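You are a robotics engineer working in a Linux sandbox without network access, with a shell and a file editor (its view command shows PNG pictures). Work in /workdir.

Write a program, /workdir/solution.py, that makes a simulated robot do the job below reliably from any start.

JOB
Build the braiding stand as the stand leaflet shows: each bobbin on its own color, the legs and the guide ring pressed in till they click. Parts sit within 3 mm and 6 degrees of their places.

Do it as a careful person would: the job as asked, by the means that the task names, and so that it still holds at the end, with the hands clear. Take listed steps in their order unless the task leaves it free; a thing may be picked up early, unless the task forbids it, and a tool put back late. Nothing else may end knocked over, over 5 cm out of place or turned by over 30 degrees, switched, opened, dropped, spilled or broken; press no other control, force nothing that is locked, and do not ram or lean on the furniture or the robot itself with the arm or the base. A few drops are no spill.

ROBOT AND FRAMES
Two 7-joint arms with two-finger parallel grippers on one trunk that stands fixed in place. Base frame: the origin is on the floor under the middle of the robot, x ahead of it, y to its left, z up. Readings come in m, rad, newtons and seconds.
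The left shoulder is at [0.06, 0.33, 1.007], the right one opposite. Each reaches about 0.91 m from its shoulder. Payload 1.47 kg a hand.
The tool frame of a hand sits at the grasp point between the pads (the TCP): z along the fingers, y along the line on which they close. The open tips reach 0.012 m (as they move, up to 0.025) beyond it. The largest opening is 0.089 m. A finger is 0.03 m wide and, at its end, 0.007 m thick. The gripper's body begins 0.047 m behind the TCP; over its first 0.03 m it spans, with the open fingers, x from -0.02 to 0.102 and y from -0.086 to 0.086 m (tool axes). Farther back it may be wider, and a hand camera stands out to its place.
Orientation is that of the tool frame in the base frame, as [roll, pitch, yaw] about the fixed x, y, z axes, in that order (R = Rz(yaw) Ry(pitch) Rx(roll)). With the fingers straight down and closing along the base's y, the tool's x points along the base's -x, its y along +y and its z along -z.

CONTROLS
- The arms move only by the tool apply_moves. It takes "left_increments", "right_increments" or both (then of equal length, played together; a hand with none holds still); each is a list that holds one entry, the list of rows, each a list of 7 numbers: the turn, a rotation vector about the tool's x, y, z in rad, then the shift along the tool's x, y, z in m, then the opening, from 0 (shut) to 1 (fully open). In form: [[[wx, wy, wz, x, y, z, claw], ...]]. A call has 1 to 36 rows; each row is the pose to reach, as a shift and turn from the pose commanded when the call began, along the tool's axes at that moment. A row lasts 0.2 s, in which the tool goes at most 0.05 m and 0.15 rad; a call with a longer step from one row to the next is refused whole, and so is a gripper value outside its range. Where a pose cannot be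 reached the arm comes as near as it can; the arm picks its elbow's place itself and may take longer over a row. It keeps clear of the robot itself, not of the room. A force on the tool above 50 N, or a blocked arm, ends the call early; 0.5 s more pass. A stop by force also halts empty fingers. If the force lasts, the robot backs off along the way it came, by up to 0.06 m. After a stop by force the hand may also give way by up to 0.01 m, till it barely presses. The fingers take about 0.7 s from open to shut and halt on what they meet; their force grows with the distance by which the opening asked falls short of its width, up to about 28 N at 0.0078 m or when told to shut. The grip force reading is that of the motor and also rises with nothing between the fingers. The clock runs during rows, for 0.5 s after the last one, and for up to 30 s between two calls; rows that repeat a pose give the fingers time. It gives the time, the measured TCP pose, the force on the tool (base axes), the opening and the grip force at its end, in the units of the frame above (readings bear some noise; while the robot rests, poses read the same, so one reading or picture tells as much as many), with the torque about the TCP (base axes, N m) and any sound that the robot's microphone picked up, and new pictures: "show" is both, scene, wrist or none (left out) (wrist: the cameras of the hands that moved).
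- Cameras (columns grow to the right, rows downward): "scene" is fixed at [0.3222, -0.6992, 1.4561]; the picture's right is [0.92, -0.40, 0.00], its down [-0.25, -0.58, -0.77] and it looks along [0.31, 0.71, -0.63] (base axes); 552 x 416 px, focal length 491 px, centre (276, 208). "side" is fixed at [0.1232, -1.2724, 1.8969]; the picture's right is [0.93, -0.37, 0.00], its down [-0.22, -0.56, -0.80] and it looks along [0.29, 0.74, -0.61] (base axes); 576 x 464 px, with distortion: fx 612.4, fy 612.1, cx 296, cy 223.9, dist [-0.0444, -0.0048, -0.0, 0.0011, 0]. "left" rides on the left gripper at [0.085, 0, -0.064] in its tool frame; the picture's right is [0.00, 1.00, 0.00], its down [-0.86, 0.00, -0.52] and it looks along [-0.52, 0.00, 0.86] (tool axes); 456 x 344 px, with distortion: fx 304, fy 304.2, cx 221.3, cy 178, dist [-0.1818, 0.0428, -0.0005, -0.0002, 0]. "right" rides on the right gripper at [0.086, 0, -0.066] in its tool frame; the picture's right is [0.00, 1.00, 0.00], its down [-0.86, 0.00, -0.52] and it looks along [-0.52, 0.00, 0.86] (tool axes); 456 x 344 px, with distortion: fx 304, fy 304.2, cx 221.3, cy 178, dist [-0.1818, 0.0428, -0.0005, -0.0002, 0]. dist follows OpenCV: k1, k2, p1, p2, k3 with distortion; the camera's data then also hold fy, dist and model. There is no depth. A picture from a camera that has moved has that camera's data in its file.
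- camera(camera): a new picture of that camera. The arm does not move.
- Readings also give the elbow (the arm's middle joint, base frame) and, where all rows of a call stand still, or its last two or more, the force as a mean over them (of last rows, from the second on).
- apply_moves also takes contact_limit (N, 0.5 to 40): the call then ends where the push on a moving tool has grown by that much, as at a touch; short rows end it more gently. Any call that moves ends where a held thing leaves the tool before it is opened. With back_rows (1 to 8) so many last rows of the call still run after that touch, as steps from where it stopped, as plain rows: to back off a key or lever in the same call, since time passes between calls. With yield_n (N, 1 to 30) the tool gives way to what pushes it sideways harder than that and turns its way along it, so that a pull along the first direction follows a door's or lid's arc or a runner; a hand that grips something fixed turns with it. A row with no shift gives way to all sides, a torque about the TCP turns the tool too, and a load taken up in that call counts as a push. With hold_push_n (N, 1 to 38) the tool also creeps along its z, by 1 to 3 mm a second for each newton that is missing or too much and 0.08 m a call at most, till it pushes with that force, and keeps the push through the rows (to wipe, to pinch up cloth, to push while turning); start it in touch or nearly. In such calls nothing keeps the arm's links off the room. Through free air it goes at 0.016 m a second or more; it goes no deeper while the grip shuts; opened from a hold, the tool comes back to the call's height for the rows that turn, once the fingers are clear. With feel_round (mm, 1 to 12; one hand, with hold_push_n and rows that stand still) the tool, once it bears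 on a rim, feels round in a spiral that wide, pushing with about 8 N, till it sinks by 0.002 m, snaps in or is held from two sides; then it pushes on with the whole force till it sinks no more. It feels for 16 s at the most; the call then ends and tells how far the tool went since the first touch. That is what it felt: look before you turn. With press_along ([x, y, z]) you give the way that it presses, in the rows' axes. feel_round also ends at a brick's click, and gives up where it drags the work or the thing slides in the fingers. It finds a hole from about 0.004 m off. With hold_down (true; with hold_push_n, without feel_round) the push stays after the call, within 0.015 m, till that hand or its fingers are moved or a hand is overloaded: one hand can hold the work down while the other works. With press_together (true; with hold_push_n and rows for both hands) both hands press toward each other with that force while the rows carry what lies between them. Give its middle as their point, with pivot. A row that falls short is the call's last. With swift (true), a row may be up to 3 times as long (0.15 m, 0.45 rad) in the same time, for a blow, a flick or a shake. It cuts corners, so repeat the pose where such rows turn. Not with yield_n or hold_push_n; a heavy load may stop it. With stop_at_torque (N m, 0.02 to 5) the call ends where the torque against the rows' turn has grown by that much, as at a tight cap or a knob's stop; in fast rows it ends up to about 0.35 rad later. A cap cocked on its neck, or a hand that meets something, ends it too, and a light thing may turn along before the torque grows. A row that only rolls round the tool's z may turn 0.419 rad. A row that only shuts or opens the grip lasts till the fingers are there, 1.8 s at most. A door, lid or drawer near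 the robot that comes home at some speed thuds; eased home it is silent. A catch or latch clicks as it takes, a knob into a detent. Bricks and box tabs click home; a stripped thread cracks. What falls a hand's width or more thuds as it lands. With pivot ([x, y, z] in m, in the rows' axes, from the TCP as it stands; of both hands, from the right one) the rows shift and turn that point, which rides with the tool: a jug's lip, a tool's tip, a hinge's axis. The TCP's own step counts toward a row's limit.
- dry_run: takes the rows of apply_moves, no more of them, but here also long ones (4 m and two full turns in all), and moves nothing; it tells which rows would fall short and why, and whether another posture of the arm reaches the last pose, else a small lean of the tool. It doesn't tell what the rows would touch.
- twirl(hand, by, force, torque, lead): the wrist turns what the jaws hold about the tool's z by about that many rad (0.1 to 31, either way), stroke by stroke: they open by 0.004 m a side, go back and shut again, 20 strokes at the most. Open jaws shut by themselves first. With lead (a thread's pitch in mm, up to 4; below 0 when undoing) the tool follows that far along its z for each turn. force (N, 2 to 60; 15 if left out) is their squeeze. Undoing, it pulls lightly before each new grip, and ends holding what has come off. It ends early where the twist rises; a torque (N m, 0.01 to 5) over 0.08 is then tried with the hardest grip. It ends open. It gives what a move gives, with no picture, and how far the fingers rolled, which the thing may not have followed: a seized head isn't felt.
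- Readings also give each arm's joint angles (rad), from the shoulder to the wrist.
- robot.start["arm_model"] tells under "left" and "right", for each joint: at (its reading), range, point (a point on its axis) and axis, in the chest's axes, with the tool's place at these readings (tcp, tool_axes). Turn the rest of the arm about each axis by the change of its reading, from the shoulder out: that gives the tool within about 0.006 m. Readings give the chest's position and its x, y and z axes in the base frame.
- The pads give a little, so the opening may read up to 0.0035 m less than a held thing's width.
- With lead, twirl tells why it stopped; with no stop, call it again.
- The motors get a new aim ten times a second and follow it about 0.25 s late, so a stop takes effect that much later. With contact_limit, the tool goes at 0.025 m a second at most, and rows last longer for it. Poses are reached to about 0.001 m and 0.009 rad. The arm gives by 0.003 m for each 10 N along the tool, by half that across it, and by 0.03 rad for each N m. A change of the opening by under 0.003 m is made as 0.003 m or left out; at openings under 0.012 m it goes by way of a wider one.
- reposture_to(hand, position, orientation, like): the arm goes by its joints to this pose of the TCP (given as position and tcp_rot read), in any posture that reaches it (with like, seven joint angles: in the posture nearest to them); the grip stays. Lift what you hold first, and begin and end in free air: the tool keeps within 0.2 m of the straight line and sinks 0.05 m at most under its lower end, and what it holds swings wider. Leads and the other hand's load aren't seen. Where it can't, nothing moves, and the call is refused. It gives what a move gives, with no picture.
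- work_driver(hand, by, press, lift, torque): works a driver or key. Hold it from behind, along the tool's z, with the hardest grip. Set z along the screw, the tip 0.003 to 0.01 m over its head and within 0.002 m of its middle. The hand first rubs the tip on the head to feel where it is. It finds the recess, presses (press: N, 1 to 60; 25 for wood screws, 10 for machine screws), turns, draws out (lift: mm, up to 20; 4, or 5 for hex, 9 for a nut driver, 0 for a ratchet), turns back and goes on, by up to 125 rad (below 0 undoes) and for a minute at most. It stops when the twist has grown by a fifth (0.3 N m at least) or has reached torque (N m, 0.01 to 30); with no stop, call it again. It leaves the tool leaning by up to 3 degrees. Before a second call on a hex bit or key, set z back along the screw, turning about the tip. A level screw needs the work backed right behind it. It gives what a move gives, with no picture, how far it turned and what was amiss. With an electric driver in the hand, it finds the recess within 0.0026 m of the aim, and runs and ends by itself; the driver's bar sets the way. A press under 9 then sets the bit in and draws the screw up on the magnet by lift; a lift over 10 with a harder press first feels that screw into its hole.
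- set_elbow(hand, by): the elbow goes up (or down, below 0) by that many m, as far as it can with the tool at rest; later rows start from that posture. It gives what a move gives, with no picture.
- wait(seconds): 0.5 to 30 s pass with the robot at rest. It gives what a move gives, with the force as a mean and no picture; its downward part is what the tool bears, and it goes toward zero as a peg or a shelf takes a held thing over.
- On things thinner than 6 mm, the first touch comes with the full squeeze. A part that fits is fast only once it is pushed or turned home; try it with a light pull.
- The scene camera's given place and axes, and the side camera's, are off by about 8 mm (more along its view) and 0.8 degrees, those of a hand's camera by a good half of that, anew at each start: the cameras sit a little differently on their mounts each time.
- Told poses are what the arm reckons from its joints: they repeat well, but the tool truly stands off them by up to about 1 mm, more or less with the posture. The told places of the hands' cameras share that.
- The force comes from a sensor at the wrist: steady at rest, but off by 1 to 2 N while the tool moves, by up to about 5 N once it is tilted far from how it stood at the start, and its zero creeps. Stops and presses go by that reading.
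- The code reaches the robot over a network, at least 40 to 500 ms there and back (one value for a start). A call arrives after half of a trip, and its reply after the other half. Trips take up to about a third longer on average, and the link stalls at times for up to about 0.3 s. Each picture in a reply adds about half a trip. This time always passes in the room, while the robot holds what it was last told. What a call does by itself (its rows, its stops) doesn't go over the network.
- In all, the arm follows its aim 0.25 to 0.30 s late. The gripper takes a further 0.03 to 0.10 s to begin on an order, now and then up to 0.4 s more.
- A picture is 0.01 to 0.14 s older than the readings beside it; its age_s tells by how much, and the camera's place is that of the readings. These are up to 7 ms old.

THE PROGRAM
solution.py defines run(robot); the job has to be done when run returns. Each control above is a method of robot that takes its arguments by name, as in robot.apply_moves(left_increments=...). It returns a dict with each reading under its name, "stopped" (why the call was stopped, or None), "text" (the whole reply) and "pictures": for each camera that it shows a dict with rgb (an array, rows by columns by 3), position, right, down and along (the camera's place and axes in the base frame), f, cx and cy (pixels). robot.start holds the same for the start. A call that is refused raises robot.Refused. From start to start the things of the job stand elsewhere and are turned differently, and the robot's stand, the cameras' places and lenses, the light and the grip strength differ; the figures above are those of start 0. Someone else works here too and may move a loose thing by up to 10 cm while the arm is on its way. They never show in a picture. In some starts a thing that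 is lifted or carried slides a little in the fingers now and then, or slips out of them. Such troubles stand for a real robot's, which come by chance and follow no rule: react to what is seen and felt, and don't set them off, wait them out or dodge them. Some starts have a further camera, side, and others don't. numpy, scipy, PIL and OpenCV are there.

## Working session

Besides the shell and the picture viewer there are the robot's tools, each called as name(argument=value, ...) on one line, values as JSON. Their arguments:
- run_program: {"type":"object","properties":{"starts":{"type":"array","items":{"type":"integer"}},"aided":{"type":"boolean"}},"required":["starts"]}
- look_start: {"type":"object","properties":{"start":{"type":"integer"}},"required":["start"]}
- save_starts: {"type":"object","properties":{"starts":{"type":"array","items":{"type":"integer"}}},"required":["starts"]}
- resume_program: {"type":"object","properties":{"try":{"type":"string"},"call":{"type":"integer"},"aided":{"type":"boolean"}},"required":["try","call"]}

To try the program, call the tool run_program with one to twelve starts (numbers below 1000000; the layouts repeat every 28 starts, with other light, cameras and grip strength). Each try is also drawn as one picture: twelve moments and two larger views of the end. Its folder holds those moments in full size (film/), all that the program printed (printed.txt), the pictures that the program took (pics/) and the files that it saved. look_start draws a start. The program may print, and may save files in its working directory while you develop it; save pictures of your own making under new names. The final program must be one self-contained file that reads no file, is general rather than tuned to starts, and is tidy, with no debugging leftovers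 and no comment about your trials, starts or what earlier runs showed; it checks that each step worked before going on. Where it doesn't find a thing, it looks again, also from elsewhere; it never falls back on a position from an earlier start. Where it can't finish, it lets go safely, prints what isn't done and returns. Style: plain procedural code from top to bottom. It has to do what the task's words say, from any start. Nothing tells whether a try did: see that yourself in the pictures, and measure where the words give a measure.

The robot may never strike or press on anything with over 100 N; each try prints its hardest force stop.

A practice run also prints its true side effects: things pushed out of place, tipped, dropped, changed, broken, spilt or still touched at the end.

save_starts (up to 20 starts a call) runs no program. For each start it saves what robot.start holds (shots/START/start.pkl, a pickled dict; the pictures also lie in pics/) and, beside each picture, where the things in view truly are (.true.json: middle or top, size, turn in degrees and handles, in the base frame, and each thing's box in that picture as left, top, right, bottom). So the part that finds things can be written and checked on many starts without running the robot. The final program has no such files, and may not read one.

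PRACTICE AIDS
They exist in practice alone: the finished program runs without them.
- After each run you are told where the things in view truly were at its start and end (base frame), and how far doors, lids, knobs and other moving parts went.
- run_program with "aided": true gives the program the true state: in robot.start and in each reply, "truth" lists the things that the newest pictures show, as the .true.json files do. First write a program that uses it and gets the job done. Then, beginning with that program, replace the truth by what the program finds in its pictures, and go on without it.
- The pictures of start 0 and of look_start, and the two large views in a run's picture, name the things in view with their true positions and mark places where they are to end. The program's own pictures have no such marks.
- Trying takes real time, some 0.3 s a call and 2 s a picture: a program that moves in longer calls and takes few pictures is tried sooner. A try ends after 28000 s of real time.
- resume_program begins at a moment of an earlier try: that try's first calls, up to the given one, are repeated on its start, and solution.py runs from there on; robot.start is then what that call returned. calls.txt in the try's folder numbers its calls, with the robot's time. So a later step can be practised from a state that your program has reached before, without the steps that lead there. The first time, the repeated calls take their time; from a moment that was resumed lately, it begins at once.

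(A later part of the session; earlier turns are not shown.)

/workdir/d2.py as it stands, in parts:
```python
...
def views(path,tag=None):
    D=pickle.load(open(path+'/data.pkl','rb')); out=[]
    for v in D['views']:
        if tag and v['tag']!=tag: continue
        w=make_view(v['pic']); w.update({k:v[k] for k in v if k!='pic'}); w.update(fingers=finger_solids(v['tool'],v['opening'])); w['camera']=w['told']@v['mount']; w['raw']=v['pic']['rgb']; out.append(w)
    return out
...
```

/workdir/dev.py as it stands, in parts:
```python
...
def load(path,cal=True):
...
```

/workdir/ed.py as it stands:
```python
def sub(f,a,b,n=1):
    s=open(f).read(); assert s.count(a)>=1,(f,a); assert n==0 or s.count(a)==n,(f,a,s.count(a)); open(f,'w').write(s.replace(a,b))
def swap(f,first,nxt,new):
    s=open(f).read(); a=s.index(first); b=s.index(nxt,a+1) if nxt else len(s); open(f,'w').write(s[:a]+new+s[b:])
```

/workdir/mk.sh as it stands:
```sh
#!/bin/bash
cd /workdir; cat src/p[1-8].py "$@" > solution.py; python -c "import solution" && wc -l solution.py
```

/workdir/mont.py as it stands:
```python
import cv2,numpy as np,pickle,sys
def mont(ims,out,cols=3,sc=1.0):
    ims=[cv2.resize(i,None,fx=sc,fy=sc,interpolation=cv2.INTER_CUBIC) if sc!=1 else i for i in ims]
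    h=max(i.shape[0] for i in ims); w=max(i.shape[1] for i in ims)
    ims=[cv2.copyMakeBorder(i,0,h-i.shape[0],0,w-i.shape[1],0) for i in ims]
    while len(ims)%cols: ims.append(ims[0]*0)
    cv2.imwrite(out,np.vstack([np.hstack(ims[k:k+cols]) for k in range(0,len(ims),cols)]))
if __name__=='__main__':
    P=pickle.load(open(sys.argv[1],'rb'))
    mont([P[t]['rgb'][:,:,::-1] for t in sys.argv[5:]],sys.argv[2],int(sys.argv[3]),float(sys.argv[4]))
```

```bash
cd /workdir && cat src/p2.py src/dev_rec.py src/dev_drop.py d2.py t21.py t22.py
```

```text
# ---------------------------------------------------------------- pictures

def make_view(picture):
    """A picture with its camera's pose as told and as calibrated."""
    told = pose(picture['position'])
    told[:3, :3] = Rotation.from_matrix(np.array([picture[k] for k in ('right', 'down', 'along')]).T).as_matrix()
    return dict(told=told, camera=told, fingers=[], lens=np.array(picture.get('dist', np.zeros(5)), float),
                focal=np.array([picture['f'], picture.get('fy', picture['f'])]),
                centre=np.array([picture['cx'], picture['cy']]),
                image=cv2.GaussianBlur(np.asarray(picture['rgb'], np.float32), (0, 0), 0.7))


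def pixels(view, points):
    """Where points, given in the camera's frame, fall in its picture."""
    depth = np.maximum(points[..., 2], 1e-3)
    x, y = np.clip(points[..., 0] / depth, -1.3, 1.3), np.clip(points[..., 1] / depth, -1.3, 1.3)
    k1, k2, p1, p2, k3 = view['lens']
    r2 = x * x + y * y
    gain = 1 + r2 * (k1 + r2 * (k2 + r2 * k3))
    return np.stack([x * gain + 2 * p1 * x * y + p2 * (r2 + 2 * x * x),
                     y * gain + 2 * p2 * x * y + p1 * (r2 + 2 * y * y)], -1) * view['focal'] + view['centre']


def project(view, points):
    return pixels(view, moved(inverse(view['camera']), points))


def rays(view, places):
    """The directions, in the base frame, in which the camera sees these pixels."""
    flat = cv2.undistortPoints(((np.array(places) - view['centre']) / view['focal'])[:, None], np.eye(3), view['lens'])
    return np.c_[flat[:, 0], np.ones(len(flat))] @ view['camera'][:3, :3].T


def in_picture(view, places, border=3):
    rows, columns = view['image'].shape[:2]
    return (places > border).all(-1) & (places < (columns - border - 1, rows - border - 1)).all(-1)


def sample(image, places):
    return cv2.remap(image, places.astype(np.float32), None, cv2.INTER_LINEAR, borderMode=cv2.BORDER_REPLICATE)


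def circle(x, y, z, radius):
    """Points and tangents of a level circle."""
    angles = np.linspace(0, 2 * np.pi, int(np.clip(radius * 3000, 16, 120)), endpoint=False)
    cos, sin = np.cos(angles), np.sin(angles)
    return np.c_[x + radius * cos, y + radius * sin, z + 0 * cos, -sin, cos, 0 * cos]


def outline(name, eye):
    """Points and tangents of the edges that the base or a part shows to an eye, in its own frame."""
    if name == 'base':
        return np.vstack([circle(x, y, 0, SPOT_RADIUS) for x, y in SPOTS.values()]
                         + [circle(x, y, 0, 0.0052) for x, y in SOCKETS])
    part, away, edges = PARTS[name], np.hypot(eye[0], eye[1]), []
    for radius, low, high, _ in part['stack']:
        edges += [circle(0, 0, low, radius), circle(0, 0, high, radius)]
        if away > 1.5 * radius and high - low > 0.003:
            for angle in np.arctan2(eye[1], eye[0]) + np.arccos(radius / away) * np.array([-1, 1]):
                edges.append([(radius * np.cos(angle), radius * np.sin(angle), z, 0, 0, 1)
                              for z in np.arange(low + 0.001, high, 0.002)])
    edges = np.vstack(edges)
    edges = [edges[~hidden(part_solids(name, np.eye(4)), edges[:, :3], eye, -0.0001)]]
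    near = np.copysign(height_of(name) / 2, eye[2])
    if abs(eye[2]) > abs(near) + 0.2 * away:
        far = -near
        if 'funnel' in part and near > 0:
            edges.append(circle(0, 0, near, part['funnel'][0]))
            near -= part['funnel'][1]
        for x, y, radius in part['bores']:
            edges.append(circle(x, y, near, radius))
            if radius > 0.01:
                bottom = circle(x, y, far, radius)
                mouth = bottom[:, :2] + (eye - bottom[:, :3])[:, :2] * (near - far) / (eye[2] - far)
                edges.append(bottom[norm(mouth) < radius - 0.001])
    return np.vstack(edges)


def shown_edges(view, name, in_camera, blockers):
    """The edge points in view: in the model's frame, in the picture, and the direction across each."""
    edges, eye = outline(name, inverse(in_camera)[:3, 3]), view['camera'][:3, 3]
    places, points = pixels(view, moved(in_camera, edges[:, :3])), moved(view['camera'] @ in_camera, edges[:, :3])
    seen = (in_picture(view, places) & ~hidden(blockers, points, eye, -0.0003)
            & ~hidden(view['fingers'], points, eye, 0.0008))
    edges, places = edges[seen], places[seen]
    along = unit(pixels(view, moved(in_camera, edges[:, :3] + 1e-4 * edges[:, 3:])) - places)
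    return edges[:, :3], places, np.c_[along[:, 1], -along[:, 0]]


def match_edges(view, name, in_camera, blockers, reach):
    """For each edge point that the camera can see: the picture's edge within reach pixels across it."""
    points, places, across = shown_edges(view, name, in_camera, blockers)
    if not len(points):
        return points, places, across, np.zeros(0)
    along = np.c_[-across[:, 1], across[:, 0]]
    steps = np.arange(-reach - 2, reach + 2.01, 0.25)
    colours = sum(sample(view['image'], (places + side * along)[:, None] + steps[:, None] * across[:, None])
                  for side in (-1, 0, 1)) / 3
    slope, steps = norm(colours[:, 8:] - colours[:, :-8]), steps[4:-4]
    crest = np.zeros_like(slope)
    crest[:, 1:-1] = slope[:, 1:-1] * (slope[:, 1:-1] >= np.maximum(slope[:, 2:], slope[:, :-2]))
    best = (np.sqrt(crest) * np.exp(-0.5 * (steps / reach) ** 2)).argmax(1)
    strength = crest[np.arange(len(best)), best]
    weights = np.maximum(slope - 0.7 * strength[:, None], 0) * (np.abs(steps - steps[best, None]) < 1.1)
    offset = (weights @ steps) / (weights.sum(1) + 1e-9)
    noise = 2.5 + 0.025 * colours.mean((1, 2))
    return points, places + offset[:, None] * across, across, np.clip((strength / noise - 1) / 2, 0, 1)


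def align(name, views, in_camera, spread, blockers, reaches):
    """Finds the unknowns for which the model, placed by in_camera(unknowns, view), lies on the pictures' edges.

    spread tells how far each unknown may be expected from 0. Also gives the share of edges met in each view.
    """
    spread, scaled = np.array(spread, float), np.zeros(len(spread))
    for reach in reaches:
        matches = [match_edges(view, name, in_camera(scaled * spread, view), blockers, reach) for view in views]
        trust = np.concatenate([match[3] for match in matches])

        def misses(values):
            return np.concatenate([((pixels(view, moved(in_camera(values * spread, view), points)) - found)
                                    * across).sum(1) for view, (points, found, across, _) in zip(views, matches)])

        start = misses(scaled)
        slopes = np.array([(misses(scaled + 0.01 * axis) - start) / 0.01 for axis in np.eye(len(spread))]).T
        step = np.zeros(len(spread))
        for _ in range(6):
            weighted = slopes.T * trust / (1 + ((start + slopes @ step) / (0.25 * reach)) ** 2)
            step = -np.linalg.solve(weighted @ slopes + np.eye(len(spread)), weighted @ start + scaled)
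        scaled = scaled + step
    met = np.split(trust * np.exp(-0.5 * (misses(scaled) / 0.7) ** 2), np.cumsum([len(m[3]) for m in matches])[:-1])
    return scaled * spread, [share.sum() / max(len(share), 25) for share in met]


def fit(name, frame, views, spread, blockers, reaches=(6, 4, 3, 2, 2)):
    """Corrects a pose by the pictures; spread is along and about the base's axes."""
    def corrected(change):
        return pose(frame[:3, 3] + change[:3], change[3:]) @ shifted(frame, -frame[:3, 3])

    change, shares = align(name, views, lambda change, view: inverse(view['camera']) @ corrected(change),
                           spread, blockers, reaches)
    return corrected(change), shares


def spot_blobs(view, colour):
    """The larger blobs of a spot's colour, as their pixels."""
    hue, saturation, value = np.moveaxis(cv2.cvtColor(view['image'] / 255, cv2.COLOR_RGB2HSV), -1, 0)
    middle, width, least = {'red': (9, 13, 0.68), 'yellow': (48, 11, 0.6), 'green': (112, 35, 0.3),
                            'blue': (228, 17, 0.4)}[colour]
    mask = (np.abs((hue - middle + 180) % 360 - 180) < width) & (saturation > least) & (value > 0.15)
    count, labels, stats, _ = cv2.connectedComponentsWithStats(mask.astype(np.uint8))
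    largest = sorted(range(1, count), key=lambda k: -stats[k, cv2.CC_STAT_AREA])[:5]
    return [np.argwhere(labels == k)[:, ::-1].astype(np.float32) for k in largest if stats[k, cv2.CC_STAT_AREA] > 40]


def spot_base(view):
    """The stand's frame from three or four of the coloured spots in one picture, or None."""
    seen = {}
    for colour in SPOTS:
        seen[colour] = [None]
        for blob in spot_blobs(view, colour):
            ways = rays(view, cv2.convexHull(blob)[:, 0])
            if len(ways) > 4 and (ways[:, 2] < -0.2).all():
                moments = cv2.moments((ways[:, :2] / -ways[:, 2:] * 1000).astype(np.float32))
                seen[colour].append((complex(moments['m10'], moments['m01']) / (moments['m00'] + 1e-9) / 1000,
                                     np.sqrt(moments['m00'] / np.pi) / 1000))
    best, least = None, 0.012
    for blobs in itertools.product(*seen.values()):
        used = [(complex(*SPOTS[colour]), *blob) for colour, blob in zip(SPOTS, blobs) if blob]
        if len(used) < 3:
            continue
        model, found, radii = np.array(used).T
        (factor, middle), *_ = np.linalg.lstsq(np.c_[model, np.ones(len(model))], found, rcond=None)
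        drop = 1 / (abs(factor) + 1e-9)
        error = (np.abs(factor * model + middle - found).max() * drop + 0.004 * (4 - len(used))
                 + np.abs(radii.real * drop - SPOT_RADIUS).mean())
        place = view['camera'][:3, 3] + drop * np.array([middle.real, middle.imag, -1])
        if error < least and 0.55 < place[2] < 0.95:
            best, least = pose(place, np.angle(factor) * UP), error
    return best




import pickle,sys,time
np.set_printoptions(precision=4,suppress=True,linewidth=170)
LOG=dict(views=[],sends=[],events=[])
JOB={}
def say(*a):
    t=JOB['job']['reading']['time'] if 'job' in JOB else 0
    LOG['events'].append('%6.1f '%t+' '.join(str(x) for x in a))
_new_job=new_job
def new_job(robot):
    JOB['job']=_new_job(robot); return JOB['job']
_photograph=photograph
def photograph(job,hand):
    robot=job['robot']; got={}
    class R:
        def camera(self,**k):
            got['r']=robot.camera(**k); return got['r']
    job['robot']=R()
    try: v=_photograph(job,hand)
    finally: job['robot']=robot
    pic=dict(got['r']['pictures'][hand])
    LOG['views'].append(dict(tag=sys._getframe(1).f_code.co_name,hand=hand,pic=pic,tool=measured(job,hand),opening=opening_of(job,hand),truth=got['r'].get('truth'),
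        q=job['reading'][hand+'_joint angles'],time=job['reading']['time'],parts=dict(job['parts']),stand=job.get('stand'),held=job['held'],mount=job['mount'][hand],done=list(job['done']),board=dict(job['board'][hand])))
    JOB['truth']=got['r'].get('truth')
    return v
_send=send
def send(job,hand,poses,loaded=False,**o):
    r=_send(job,hand,poses,loaded,**o); R=job['reading']
    who=sys._getframe(1).f_code.co_name
    LOG['sends'].append(dict(hand=hand,who=who,end=poses[-1],o=o,r={k:v for k,v in R.items() if k not in('pictures','truth')}))
    lag=(measured(job,hand)-poses[-1])[:3,3]*1000
    if who not in('move','set_fingers') or (who=='set_fingers' and job['claw'][hand]==0) or r or R.get('heard') or (norm(lag)>3 and len(poses)<20):
        say('   ',who,hand[0],measured(job,hand)[:3,3],'lag',lag.round(1),'F',force_on(job,hand).round(1),'op',R[hand+'_opening'],R.get('heard') or '',('touch' if 'changed by as much' in r else r[:150]) if r else '',R.get('the %s tool went since the first touch'%hand,''),R[hand+'_joint angles'] if who=='move' else '')
    return r
def mm(v): return (np.array(v)*1000).round(1)
def near_truth(frame):
    T=JOB.get('truth')
    if not T: return ''
    t=min(T,key=lambda t:norm(frame[:3,3]-t['centre'])); return 'truth %s err %s tilt %s'%(t['name'],mm(frame[:3,3]-t['centre']),t['tilt'])
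def wrap(name,after):
    f=globals()[name]
    def g(*a,**k):
        t=time.process_time(); r=f(*a,**k); after(r,time.process_time()-t,*a); return r
    globals()[name]=g
def deg(f): return round(float(np.degrees(np.arccos(np.clip(f[2,2],-1,1)))),1)
wrap('choose',lambda r,t,job,name:say('CHOOSE',name,r[1],'seat' if r[2] is None else ('relay',r[0],r[2][0][0][:3,3]),'%.1fs'%t))
def _plan(r,t,job,hand,name,target=None):
    if r[1] is None: say('  plan',hand,'none'); return
    w=r[1]; r=r[:1]+r[2:]
    g=inverse(r[2])@r[1]; pl=r[3]@inverse(g)
    say('  plan',hand,'%.2f'%r[0],'pick tilt %.0f %s'%(180-deg(r[2]),posture_for(job,hand,r[2])[4:].round(1)),'place tilt %.0f %s'%(180-deg(pl),posture_for(job,hand,pl)[4:].round(1)),'grasp',mm(g[:3,3]),'w%.0f to %.0f'%(1000*w,deg(r[3])) if target else '','%.1fs'%t)
wrap('plan',_plan)
def _rp(r,t,job,hand,tool,j):
    R=job['reading']; LOG['sends'].append(dict(hand=hand,who='reposture',end=tool,o={},r={k:v for k,v in R.items() if k not in('pictures','truth')}))
    d=joints_of(job,hand)-j
    if not r or abs(d[1])>.05 or np.abs(d[3:]).max()>.15 or abs(d[0])>.4 or norm((measured(job,hand)-tool)[:3,3])>.003 or R.get('heard'): say('  reposture',hand,r,np.round(j,2),d.round(2),mm((measured(job,hand)-tool)[:3,3]),R.get('heard') or '')
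wrap('reposture',_rp)
wrap('look_again',lambda r,t,job,hand,name:say('  look',job['parts'][name][:3,3],deg(job['parts'][name]),near_truth(job['parts'][name]),'%.1fs'%t))
def _judge(r,t,name,frame,*a):
    who=sys._getframe(2).f_code.co_name
    if who in('in_seat','look_again') or who=='take_stock' and r[0]<.65: say('  judge',who,name,'%.2f'%r[0],mm((r[1]-frame)[:3,3]))
wrap('judge',_judge)
def _sn(r,t,name,place,*a):
    if sys._getframe(2).f_code.co_name=='look_again': say('  search %.2f'%r[0],'' if r[1] is None else (mm(r[1][:3,3]-place),deg(r[1])))
wrap('search_near',_sn)
def _al(r,t,name,*a):
    who=sys._getframe(2).f_code.co_name
    if name=='base': say('  align',who,name,mm(r[0]),np.round(r[1],2))
wrap('align',_al)
def _mo(r,t,*a):
    f=sys._getframe(2)
    if f.f_code.co_name=='look_in_hand': L=f.f_locals; JOB.setdefault('ih',[]).append((r,L['change'][:5]+(0,0,L['slide'],0,L['swing']),bool(L['slide'] or L['swing'])))
wrap('merit_of',_mo)
def _ih(r,t,job,hand,grasp,doubt):
    R=JOB.pop('ih',[]); z=[(0,np.zeros(5),0)]; a=([x for x in R if not x[2]]+z)[0]; b=max([x for x in R if x[2]]+z,key=lambda x:x[0])
    say('  in hand %.2f'%a[0],mm(a[1]),'alt %.2f'%b[0],mm(b[1]),'TAKEN' if b[0]-doubt>a[0] else '',near_truth(measured(job,hand)@job['held'][1]))
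wrap('search_tumbled',lambda r,t,name,*a:say('  tumbled',name,[('%.2f'%m,f[:3,3].round(3).tolist(),deg(f)) for m,f in [r] if f is not None],'%.0fs'%t))
wrap('look_in_hand',_ih)
wrap('thread_on',lambda r,t,job,hand,goal,entry,a:say('  lowered',r,mm((measured(job,hand)@job['held'][1]-goal)[:3,3])))
wrap('take_stock',lambda r,t,job:say('STOCK %.0fs'%t,job['stands']['left'][:3,3],job['stands']['right'][:3,3],{n:(f[:3,3].round(3).tolist(),deg(f)) for n,f in job['parts'].items() if n not in job['done']}))
_init=Setback.__init__
def _sb(self,*a): _init(self,*a); say('SETBACK',*a)
Setback.__init__=_sb
_run=run
def run(robot):
    try: _run(robot)
    finally:
        LOG['truth']=robot.start.get('truth'); pickle.dump(LOG,open('data.pkl','wb')); open('log.txt','w').write('\n'.join(LOG['events'])+'\n')

# practice only: lets go of parts on purpose, to exercise the recovery
import random
DROP=dict(rng=None,seen=set(),phase=None,p=0.5)
def _drop(job,hand,poses,k):
    rows=rows_for(job,hand,poses)
    for row in rows[hand+'_increments'][0][k:]: row[6]=(job['width']+0.02)/FULL_OPENING
    job['reading']=job['robot'].apply_moves(**rows); job['aim'][hand]=measured(job,hand); job['claw'][hand]=job['width']+0.02
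    job['reading']=job['robot'].wait(seconds=1)
    say('DROPPED',job['held'][0],DROP['phase'],poses[k][:3,3]); DROP['phase']=None; job['held']=None; job['trying']=[]
    raise Setback('dropped on purpose')
_pick=pick_up
def pick_up(job,hand,name,rests):
    goal=_pick(job,hand,name,rests); DROP['phase']=None
    R=DROP['rng']=DROP['rng'] or random.Random(int(1e7*job['stand'][0,3]))
    if name not in DROP['seen'] and R.random()<DROP['p']:
        DROP['phase']=R.choice(['lift','swing','swing'])
        if DROP['phase']=='lift':
            DROP['seen'].add(name); _drop(job,hand,[shifted(job['aim'][hand],z*UP) for z in (.004,.008,.012)],0)
    DROP['seen'].add(name)
    return goal
_swing=swing
def swing(job,hand,end):
    if DROP['phase']=='swing' and job['held']:
        a,b=joints_of(job,hand),posture_for(job,hand,end); P=[job['aim'][hand]]
        off=job['aim'][hand]@inverse(tool_at(job,hand,a))
        for j in np.linspace(a,b,200):
            p=off@tool_at(job,hand,j); d=inverse(P[-1])@p
            if norm(d[:3,3])>.035 or norm(turn_of(d))>.1: P.append(p)
        P=P[1:]+[P[-1]]; k=DROP['rng'].randrange(min(len(P),28)); _drop(job,hand,P[:k+3],k)
    _swing(job,hand,end)
from dev import *
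import dev
def views(path,tag=None):
    D=pickle.load(open(path+'/data.pkl','rb')); out=[]
    for v in D['views']:
        if tag and v['tag']!=tag: continue
        w=make_view(v['pic']); w.update({k:v[k] for k in v if k!='pic'}); w.update(fingers=finger_solids(v['tool'],v['opening'])); w['camera']=w['told']@v['mount']; w['raw']=v['pic']['rgb']; out.append(w)
    return out
def up(v,sc,gamma=.7):
    return cv2.resize((255*(np.asarray(v['raw'])/255.)**gamma).astype(np.uint8)[:,:,::-1],None,fx=sc,fy=sc,interpolation=cv2.INTER_CUBIC)
def dots(im,v,name,frame,sc,col=(255,0,255)):
    p=shown_edges(v,name,inverse(v['camera'])@frame,[])[1]
    for q in p:
        x,y=((q+.5)*sc-.5).round().astype(int)
        if 0<=x<im.shape[1]-1 and 0<=y<im.shape[0]-1: im[y:y+2,x:x+2]=col
    return im
def state(path,t=1e9,n=14):
    """the job as it stood at the last survey that ended before t"""
    A=views(path); V=[]
    for v in A:
        if v['time']>=t: break
        if v['tag']=='survey':
            if not V or prev['tag']!='survey' or len({w['hand'] for w in V})==2 and sum(w['hand']==V[0]['hand'] for w in V)==sum(w['hand']!=V[0]['hand'] for w in V): V=[]
            V.append(v)
        prev=v
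    v=V[-1]
    job=dict(shoulder=SH,stand=v['stand'],parts=dict(v['parts']),done=v['done'],failed=[],held=None,views=V,aim={h:parking_pose(h) for h in HANDS},searches=0,hand=v['hand'],board={})
    if np.allclose(v['mount'],np.eye(4)):
        job['mount']={}; S={h:calibrate(job,h,[w for w in V if w['hand']==h]) for h in HANDS}
        for w in V: w['stand']=S[w['hand']]
        job['stand']=S[v['hand']]; job['parts']={n:job['stand']@pose(p) for n,p in zip(LEGS+['top'],RACK_PLACES+[TOP_PLACE])}
    for h in HANDS:
        W=[w for w in V if w['hand']==h]
        job['board'][h]=dict(colour=board_colour(W,W[-1]['stand']),height=job['stand'][2,3]+BOARD_Z)
        for w in W: w['board']=job['board'][h]; w['camera']=job['stand']@inverse(w['stand'])@w['camera']
    return job
# cache the lost-part states: run time part
from dev import *
from d2 import *
ims=[]
for r,t,n in zip(*[iter(sys.argv[1:])]*3):
    t=int(t); job=state('runs/'+r,t); V=job['views']; known={m:f for m,f in job['parts'].items() if m!=n}
    job['parts'].update(find_parts([n],V,job['stand'],known)); job['views']=[]
    pickle.dump((job,n),open('cases/%s_%d.pkl'%(r,t),'wb')); f=job['parts'][n]; print(r,n,f[:3,3],f[:3,2],job['stand'][:3,3])
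    W=views_of(f[:3,3],V,[]); ims.append(np.hstack([crop(dots(up(v,2),v,n,f,2),v,f,150,2) for v in (W*4)[:4]]))
cv2.imwrite('v/a.png',np.vstack(ims))
from dev import *
deg=lambda f: round(float(np.degrees(np.arccos(np.clip(f[2,2],-1,1)))))
for path in sys.argv[1:]:
    job,n=pickle.load(open(path,'rb')); print(path,n,job['parts'][n][:3,3],deg(job['parts'][n]))
    for k in range(5):
        t0=time.time()
        try: m,h,rests=choose(job,n)
        except Setback as e: print('   ',e,'%.0fs'%(time.time()-t0)); break
        c,w,f,tool,goal=plan(job,h,m,rests); g=inverse(tool)@f
        print('   ',m,h,'relay' if rests else 'seat','%.2f'%c,w,'tilts',180-deg(tool),180-deg(goal@inverse(g)),'goal',goal[:3,3],deg(goal),(g[:3,3]*1000).round(),'%.0fs'%(time.time()-t0),flush=True)
        if not rests: break
        job['parts'][m]=goal if m in LEGS or deg(goal)==90 else resting_pose(job,m,np.eye(4),goal[:3,3])
```

```bash
cd /workdir && python - <<'PY'
from ed import *
swap('d2.py',"    A=views(path); V=[]\n","    v=V[-1]\n","""    A=views(path); S=[0]+[float(l.split()[0]) for l in open(path+'/log.txt') if ' STOCK ' in l]; S=[s for s in S if s<=t+.1]
    V=[v for v in A if v['tag']=='survey' and S[-2]+.06<v['time']<=S[-1]+.06]
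""")
PY
./mk.sh; cat dev.py; for r in 316 311 310 314; do echo == $r; grep -E "STOCK|GAVE|DROPPED|SETBACK" runs/024_start$r/log.txt | cut -c1-90 | tail -22; done
```

```text
1602 solution.py
import os; os.environ["OMP_NUM_THREADS"]=os.environ["OPENBLAS_NUM_THREADS"]="1"
import os,glob,pickle,time,sys
SRC=''.join(open(f'/workdir/src/p{k}.py').read() for k in range(1,9) if os.path.exists(f'/workdir/src/p{k}.py'))
exec(SRC)
from mont import mont
np.set_printoptions(precision=3,suppress=True,linewidth=170)
SH={'left':np.array([.06,.33,1.007]),'right':np.array([.06,-.33,1.007])}
def load(path,cal=True):
    D=pickle.load(open(path,'rb')); V=[]
    for v in D['views']:
        w=make_view(v['pic']); w.update({k:v[k] for k in v if k!='pic'}); w.update(fingers=finger_solids(v['tool'],v['opening'])); w['camera']=w['told']@v.get('mount',np.eye(4)); V.append(w)
    job=dict(mount={},shoulder=SH,parts={},done=[],held=None,white={})
    if cal:
        for h in HANDS:
            vs=[v for v in V if v['hand']==h][:6]
            job['stand']=calibrate(job,h,vs)
        for v in V: v['camera']=v['told']@job['mount'][v['hand']]
    T={}
    for tr in [D['truth']]+[v['truth'] for v in V[:12]]:
        for t in tr or []: T[(t['name'],tuple(t['centre']))]=t
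    return job,V,list(T.values())
def surveys():
    out=[]
    for p in sorted(glob.glob('/workdir/runs/01[013]_*/data.pkl')):
        if len(pickle.load(open(p,'rb'))['views'])==12: out.append(p)
    return out
KIND={'large counterweight':'large weight','small counterweight':'small weight','wound bobbin':'red bobbin','round stand top':'top','stand leg':'leg 1','guide ring':'ring'}
def draw(view,name,frame,col=(255,0,255),sc=3,im=None):
    im=cv2.resize(view['image'].clip(0,255).astype(np.uint8)[:,:,::-1],None,fx=sc,fy=sc,interpolation=cv2.INTER_CUBIC) if im is None else im
    ic=inverse(view['camera'])@frame; e=outline(name,inverse(ic)[:3,3])
    for p in pixels(view,moved(ic,e[:,:3])):
        x,y=((p+.5)*sc-.5).round().astype(int)
        if 0<=x<im.shape[1]-1 and 0<=y<im.shape[0]-1: im[y:y+2,x:x+2]=col
    return im
def crop(im,view,frame,half,sc=3):
    c=((project(view,[frame[:3,3]])[0]+.5)*sc).clip(-2000,4000); return cv2.getRectSubPix(im,(2*half,2*half),(float(c[0]),float(c[1])))
== 316
1144.4 STOCK 21s [ 0.6905 -0.0855  0.7722] [ 0.691  -0.0851  0.7715] {'leg 1': ([0.561, 0.
1231.2 DROPPED leg 1 swing [0.5866 0.0603 0.9744]
1231.2 SETBACK dropped on purpose
1290.8 STOCK 33s [ 0.6906 -0.0855  0.7722] [ 0.6912 -0.085   0.7719] {'leg 2': ([0.62, 0.0
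1417.4 STOCK 10s [ 0.6906 -0.0856  0.7725] [ 0.6912 -0.0851  0.7726] {'leg 2': ([0.621, 0.
1502.2 DROPPED leg 2 swing [ 0.7085 -0.0259  0.9731]
1502.2 SETBACK dropped on purpose
1563.8 STOCK 32s [ 0.6906 -0.0854  0.7724] [ 0.6912 -0.0851  0.7721] {'leg 3': ([0.68, 0.0
1563.8 SETBACK no grasp was found
1662.5 STOCK 13s [ 0.6907 -0.0855  0.7723] [ 0.6912 -0.0851  0.7721] {'leg 3': ([0.681, 0.
1662.5 SETBACK no grasp was found
1756.5 STOCK 15s [ 0.6906 -0.0856  0.7725] [ 0.6909 -0.0851  0.7721] {'leg 3': ([0.68, 0.0
1756.5 SETBACK no grasp was found
1850.0 STOCK 9s [ 0.6907 -0.0857  0.7726] [ 0.691  -0.0851  0.7721] {'leg 3': ([0.681, 0.0
1850.0 SETBACK no grasp was found
1933.2 STOCK 10s [ 0.6907 -0.0855  0.7724] [ 0.6913 -0.0852  0.7725] {'leg 3': ([0.681, 0.
1933.2 SETBACK no grasp was found
2021.2 STOCK 10s [ 0.6907 -0.0856  0.7727] [ 0.6912 -0.0851  0.7723] {'leg 3': ([0.681, 0.
2021.2 SETBACK no grasp was found
2112.2 STOCK 10s [ 0.6909 -0.0855  0.7725] [ 0.6912 -0.0851  0.7724] {'leg 3': ([0.681, 0.
2112.2 SETBACK no grasp was found
2138.8 GAVE UP leg 2
== 311
 966.4 STOCK 24s [0.7391 0.0659 0.7696] [0.7405 0.065  0.771 ] {'leg 1': ([0.61, 0.235, 0.
1062.9 DROPPED yellow bobbin swing [0.656  0.2314 0.9709]
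1062.9 SETBACK dropped on purpose
1126.5 STOCK 18s [0.7393 0.0659 0.7698] [0.7402 0.0652 0.7714] {'leg 1': ([0.61, 0.235, 0.
1268.4 DROPPED leg 1 swing [0.6962 0.1348 0.9794]
1268.4 SETBACK dropped on purpose
1331.9 STOCK 19s [0.738  0.0666 0.7699] [0.7393 0.0653 0.771 ] {'leg 2': ([0.671, 0.235, 0
1441.9 DROPPED leg 2 lift [0.6645 0.2311 0.9141]
1441.9 SETBACK dropped on purpose
1506.1 STOCK 23s [0.7385 0.0661 0.7705] [0.7391 0.0652 0.77  ] {'leg 3': ([0.73, 0.235, 0.
1663.6 STOCK 12s [0.7384 0.0662 0.7704] [0.7394 0.0654 0.7714] {'leg 3': ([0.566, 0.36, 0.
1801.9 STOCK 9s [0.7383 0.0663 0.7707] [0.7395 0.0653 0.7703] {'leg 3': ([0.566, 0.36, 0.7
1801.9 SETBACK no grasp was found
1892.2 STOCK 8s [0.7383 0.0665 0.7698] [0.7389 0.0652 0.7701] {'leg 3': ([0.566, 0.361, 0.
1892.2 SETBACK no grasp was found
1980.6 STOCK 8s [0.7382 0.0662 0.7701] [0.7394 0.0654 0.7701] {'leg 3': ([0.566, 0.36, 0.7
1980.6 SETBACK no grasp was found
2068.2 STOCK 9s [0.7384 0.0662 0.7706] [0.7393 0.0656 0.771 ] {'leg 3': ([0.566, 0.361, 0.
2068.2 SETBACK no grasp was found
2153.6 STOCK 9s [0.7382 0.0664 0.7704] [0.7393 0.0654 0.7703] {'leg 3': ([0.567, 0.36, 0.7
2153.6 SETBACK no grasp was found
2178.8 GAVE UP leg 2
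== 310
1316.0 SETBACK no free way for the left hand
1323.3 GAVE UP green bobbin
1392.7 STOCK 25s [ 0.6883 -0.0853  0.7719] [ 0.6897 -0.0851  0.7705] {'leg 1': ([0.56, 0.0
1442.1 DROPPED yellow bobbin lift [ 0.4963 -0.0736  0.8156]
1442.1 SETBACK dropped on purpose
1513.0 STOCK 14s [ 0.6885 -0.0855  0.772 ] [ 0.6899 -0.0851  0.7705] {'leg 1': ([0.558, 0.
1738.3 SETBACK it is no longer where it was seen
1816.7 STOCK 44s [ 0.6883 -0.0852  0.7714] [ 0.6899 -0.0851  0.7703] {'leg 4': ([0.739, 0.
1870.2 SETBACK it is no longer where it was seen
1941.6 STOCK 30s [ 0.6886 -0.0852  0.7723] [ 0.6901 -0.0852  0.7707] {'leg 4': ([0.739, 0.
1941.6 SETBACK it was not found
2089.6 STOCK 31s [ 0.6883 -0.0852  0.7716] [ 0.6899 -0.0851  0.7706] {'leg 4': ([0.74, 0.0
2089.6 SETBACK no grasp was found
2184.6 STOCK 13s [ 0.6886 -0.0854  0.772 ] [ 0.69   -0.085   0.7707] {'leg 4': ([0.739, 0.
2184.6 SETBACK no grasp was found
2282.9 STOCK 30s [ 0.6885 -0.0853  0.7718] [ 0.6898 -0.0851  0.7707] {'leg 4': ([0.74, 0.0
2282.9 SETBACK it was not found
2421.5 STOCK 40s [ 0.6886 -0.0853  0.7721] [ 0.6898 -0.0851  0.7704] {'leg 4': ([0.739, 0.
2421.5 SETBACK no grasp was found
2525.8 STOCK 11s [ 0.6884 -0.0853  0.7719] [ 0.6898 -0.0852  0.7705] {'leg 4': ([0.74, 0.0
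2525.8 SETBACK no grasp was found
2554.6 GAVE UP leg 3
== 314
 903.1 STOCK 28s [0.5897 0.0635 0.7729] [0.5901 0.0649 0.7703] {'top': ([0.61, -0.16, 0.77
1049.9 STOCK 36s [0.59   0.0635 0.7727] [0.5899 0.065  0.7697] {'top': ([0.61, -0.16, 0.76
1171.8 STOCK 9s [0.5898 0.0636 0.7731] [0.5898 0.0647 0.7709] {'top': ([0.61, -0.16, 0.77]
1341.4 DROPPED top swing [0.5934 0.0079 0.957 ]
1341.4 SETBACK dropped on purpose
1401.4 STOCK 57s [0.5902 0.0633 0.7732] [0.59   0.0647 0.7707] {'ring': ([0.473, -0.238, 0
1463.4 SETBACK the right arm fell short of a pose
1463.4 SETBACK no free way for the right hand
1476.7 SETBACK the right arm fell short of a pose
1540.0 STOCK 37s [0.5903 0.0631 0.7724] [0.59   0.0648 0.7705] {'ring': ([0.472, -0.238, 0
1540.0 SETBACK no grasp was found
1626.2 STOCK 35s [0.5903 0.0633 0.7734] [0.5903 0.0647 0.7709] {'ring': ([0.473, -0.236, 0
1626.2 SETBACK no grasp was found
1716.0 STOCK 35s [0.5897 0.0635 0.7722] [0.5904 0.0648 0.7716] {'ring': ([0.472, -0.237, 0
1716.0 SETBACK no grasp was found
1802.1 STOCK 34s [0.5898 0.0632 0.7725] [0.5903 0.0645 0.771 ] {'ring': ([0.473, -0.236, 0
1802.1 SETBACK no grasp was found
1892.2 STOCK 34s [0.5901 0.0635 0.7734] [0.5902 0.0648 0.7708] {'ring': ([0.473, -0.237, 0
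1892.2 SETBACK no grasp was found
1976.4 STOCK 34s [0.5897 0.063  0.7724] [0.5901 0.0649 0.7703] {'ring': ([0.472, -0.236, 0
1976.4 SETBACK no grasp was found
2007.3 GAVE UP top
```

```bash
cd /workdir && ls cases | head -40 | tr '\n' ' '; rm -f v/a.png; python t21.py 024_start316 1564 'leg 2' 024_start311 1802 'leg 2' 024_start310 2090 'leg 3' 024_start314 1402 'top'
```

```text
021_start242_270.pkl 021_start244_535.pkl 022_start252_897.pkl 022_start259_403.pkl 022_start261_601.pkl 024_start316 leg 2 [ 0.857 -0.01   0.748] [-0.087 -0.996  0.007] [ 0.691 -0.086  0.772]
024_start311 leg 2 [0.727 0.172 0.755] [ 0.997 -0.073 -0.002] [0.739 0.065 0.771]
024_start310 leg 3 [0.646 0.525 0.746] [-0.997  0.066 -0.031] [ 0.69  -0.085  0.771]
024_start314 top [ 0.598 -0.019  0.81 ] [-0.11  -0.809  0.577] [0.589 0.065 0.772]
```

View /workdir/v/a.png

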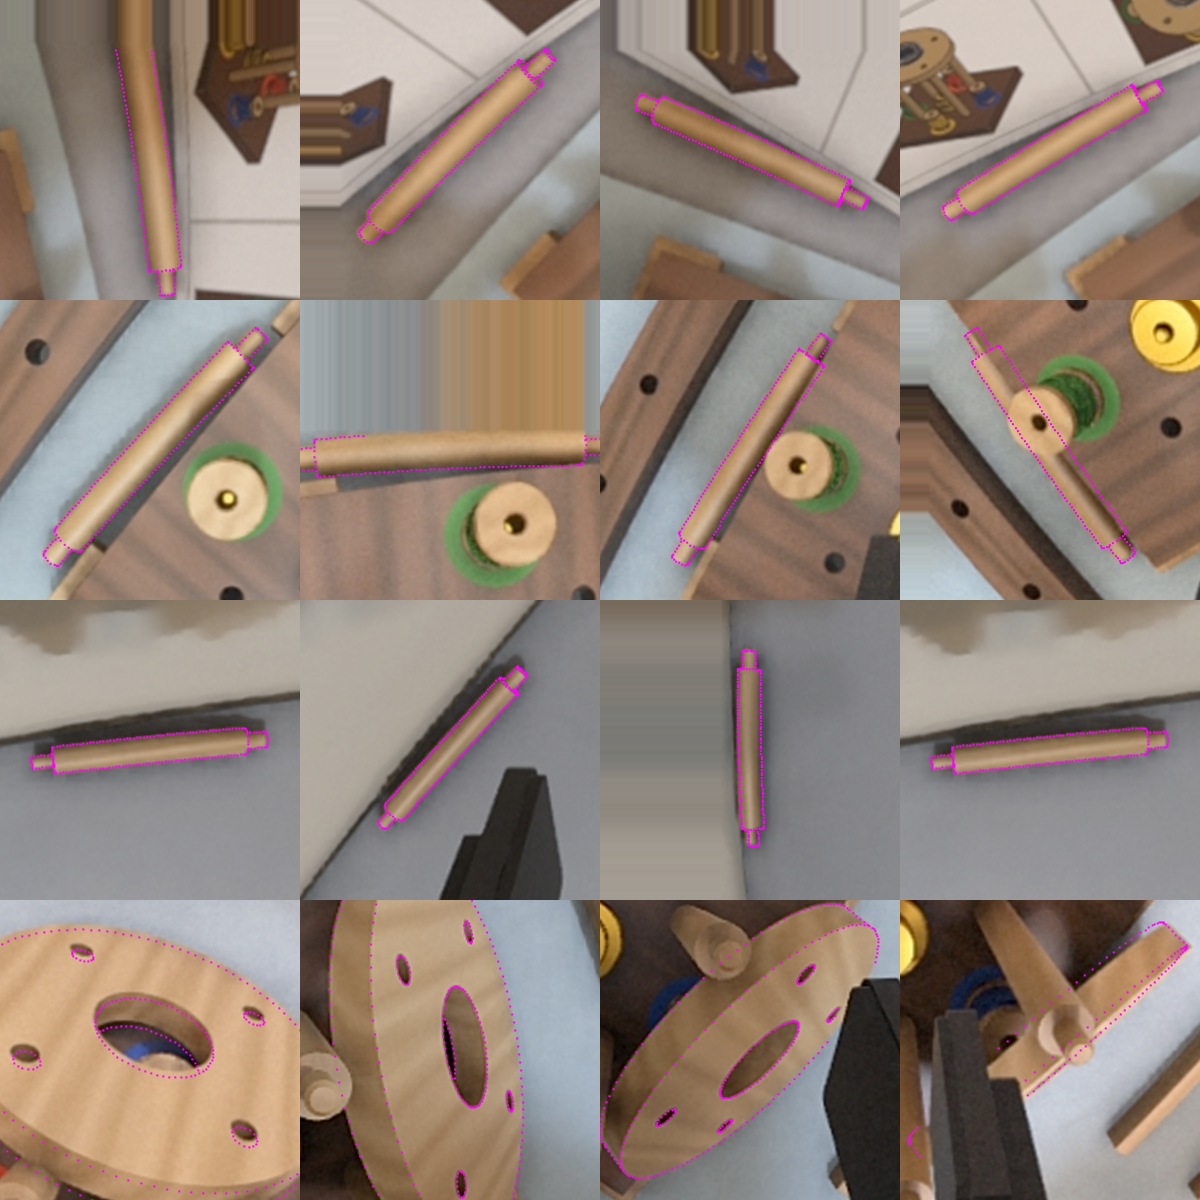

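```bash
cd /workdir && timeout 560 python t22.py cases/024*
```

```text
cases/024_start310_2090.pkl leg 3 [0.646 0.525 0.746] 92
    no grasp was found 17s
cases/024_start311_1802.pkl leg 2 [0.727 0.172 0.755] 90
    no grasp was found 17s
cases/024_start314_1402.pkl top [ 0.598 -0.019  0.81 ] 55
    top right seat 1.87 0.054 tilts 55 0 goal [0.589 0.065 0.894] 0 [ 0. 43. 17.] 1s
cases/024_start316_1564.pkl leg 2 [ 0.857 -0.01   0.748] 90
    no grasp was found 17s
```

```bash
cd /workdir && cat > t12.py <<'PY'
import glob,pickle,numpy as np
ops=[]
for p in sorted(glob.glob('runs/02[1-4]_*/data.pkl')):
    S=pickle.load(open(p,'rb'))['sends']
    for a,b,c in zip(S,S[1:],S[2:]):
        if a['who']=='feel_to' and b['who']=='set_fingers' and c['who']=='feel_to':
            ops.append((b['r'][b['hand']+'_opening'],p[5:18]))
o=np.array([x[0] for x in ops]); print(len(o),np.unique(o,return_counts=True)); print([x for x in ops if not .007<x[0]<.0085])
PY
python t12.py; cat t20.py; python t20.py runs/023_* | cut -c1-150 | head -60
```

```text
57 (array([0.0079, 0.008 , 0.0081, 0.0082, 0.01  ]), array([12, 21, 16,  5,  3]))
[(0.01, '024_start314/'), (0.01, '024_start314/'), (0.01, '024_start314/')]
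# short story of drops and setbacks
import re,sys
for path in sys.argv[1:]:
    print('==',path[5:]); L=open(path+'/log.txt').read().split('\n'); name=None; out=[]; pl=''
    for l in L:
        l=re.sub(' +',' ',l.strip()); t=l.split(' ')[0].split('.')[0]
        m=re.search(r'CHOOSE (.*?) (left|right) (seat|\(.relay)',l)
        if m:
            if m.group(1)!=name: out.append('\n'+m.group(1)+':'); name=m.group(1)
            out.append(m.group(2)[0].upper()+('' if m.group(3)=='seat' else '-relay'))
        m=re.search(r'plan \w+ (\S+) pick tilt (\d+).*place tilt (\d+).*?\] (w\d+ to \d+)?',l)
        if m: pl='%s %s>%s %s'%(m.group(1),m.group(2),m.group(3),re.findall(r'w\d+ to \d+',l) or '')
        if 'set_fingers' in l and pl: out.append('(%s)'%pl.strip()); pl=''
        if 'DROPPED' in l: out.append('DROP@%s z%s'%(t,re.search(r'(\S+?) ?\]',l).group(1)[:4]))
        elif 'SETBACK' in l and 'purpose' not in l:
            s=l.split('SETBACK ')[1]; out.append('!%s@%s'%('SLIP' if 'left the tool' in s else s[:22],t))
        if 'STOCK' in l and name:
            m=re.search(r"'%s': \((\[.*?\]), (\S+?)\)"%name,l); out.append('%s/%.0f'%(m.group(1).replace(' ',''),float(m.group(2))) if m else 'gone')
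        if 'lowered False' in l: out.append('miss')
    print('\n'.join(x for x in ' '.join(out).split('\n') if re.search('DROP|!|relay|miss',x)))
== 023_start280

== 023_start282
leg 3: R (0.62 20>20) miss 
== 023_start283
top: R-relay (4.47 0>0 ['w54 to 0']) [0.568,-0.081,0.756]/0 L (1.72 4>4) 
== 023_start284

== 023_start286

== 023_start288
ring: R (2.28 4>10) miss
== 023_start290

== 023_start294

== 023_start295

== 023_start296
red bobbin: L-relay (6.04 24>56 ['w30 to 14']) [0.463,-0.009,0.765]/0 R (0.47 10>10) 
== 023_start302
yellow bobbin: L-relay (5.06 21>52 ['w30 to 29']) [0.452,0.003,0.764]/0 L (0.34 0>0) !SLIP@413 [0.46,0.037,0.761]/91 R (2.13 41>50) 
blue bobbin: L (2.32 29>60) !SLIP@559 [0.606,0.562,0.753]/89 L (2.35 40>50) !SLIP@672 [0.614,0.437,0.753]/90 L (2.22 37>50) 
leg 2: L (0.38 0>0) miss 
== 023_start307
leg 4: L (0.36 0>0) miss miss 
```

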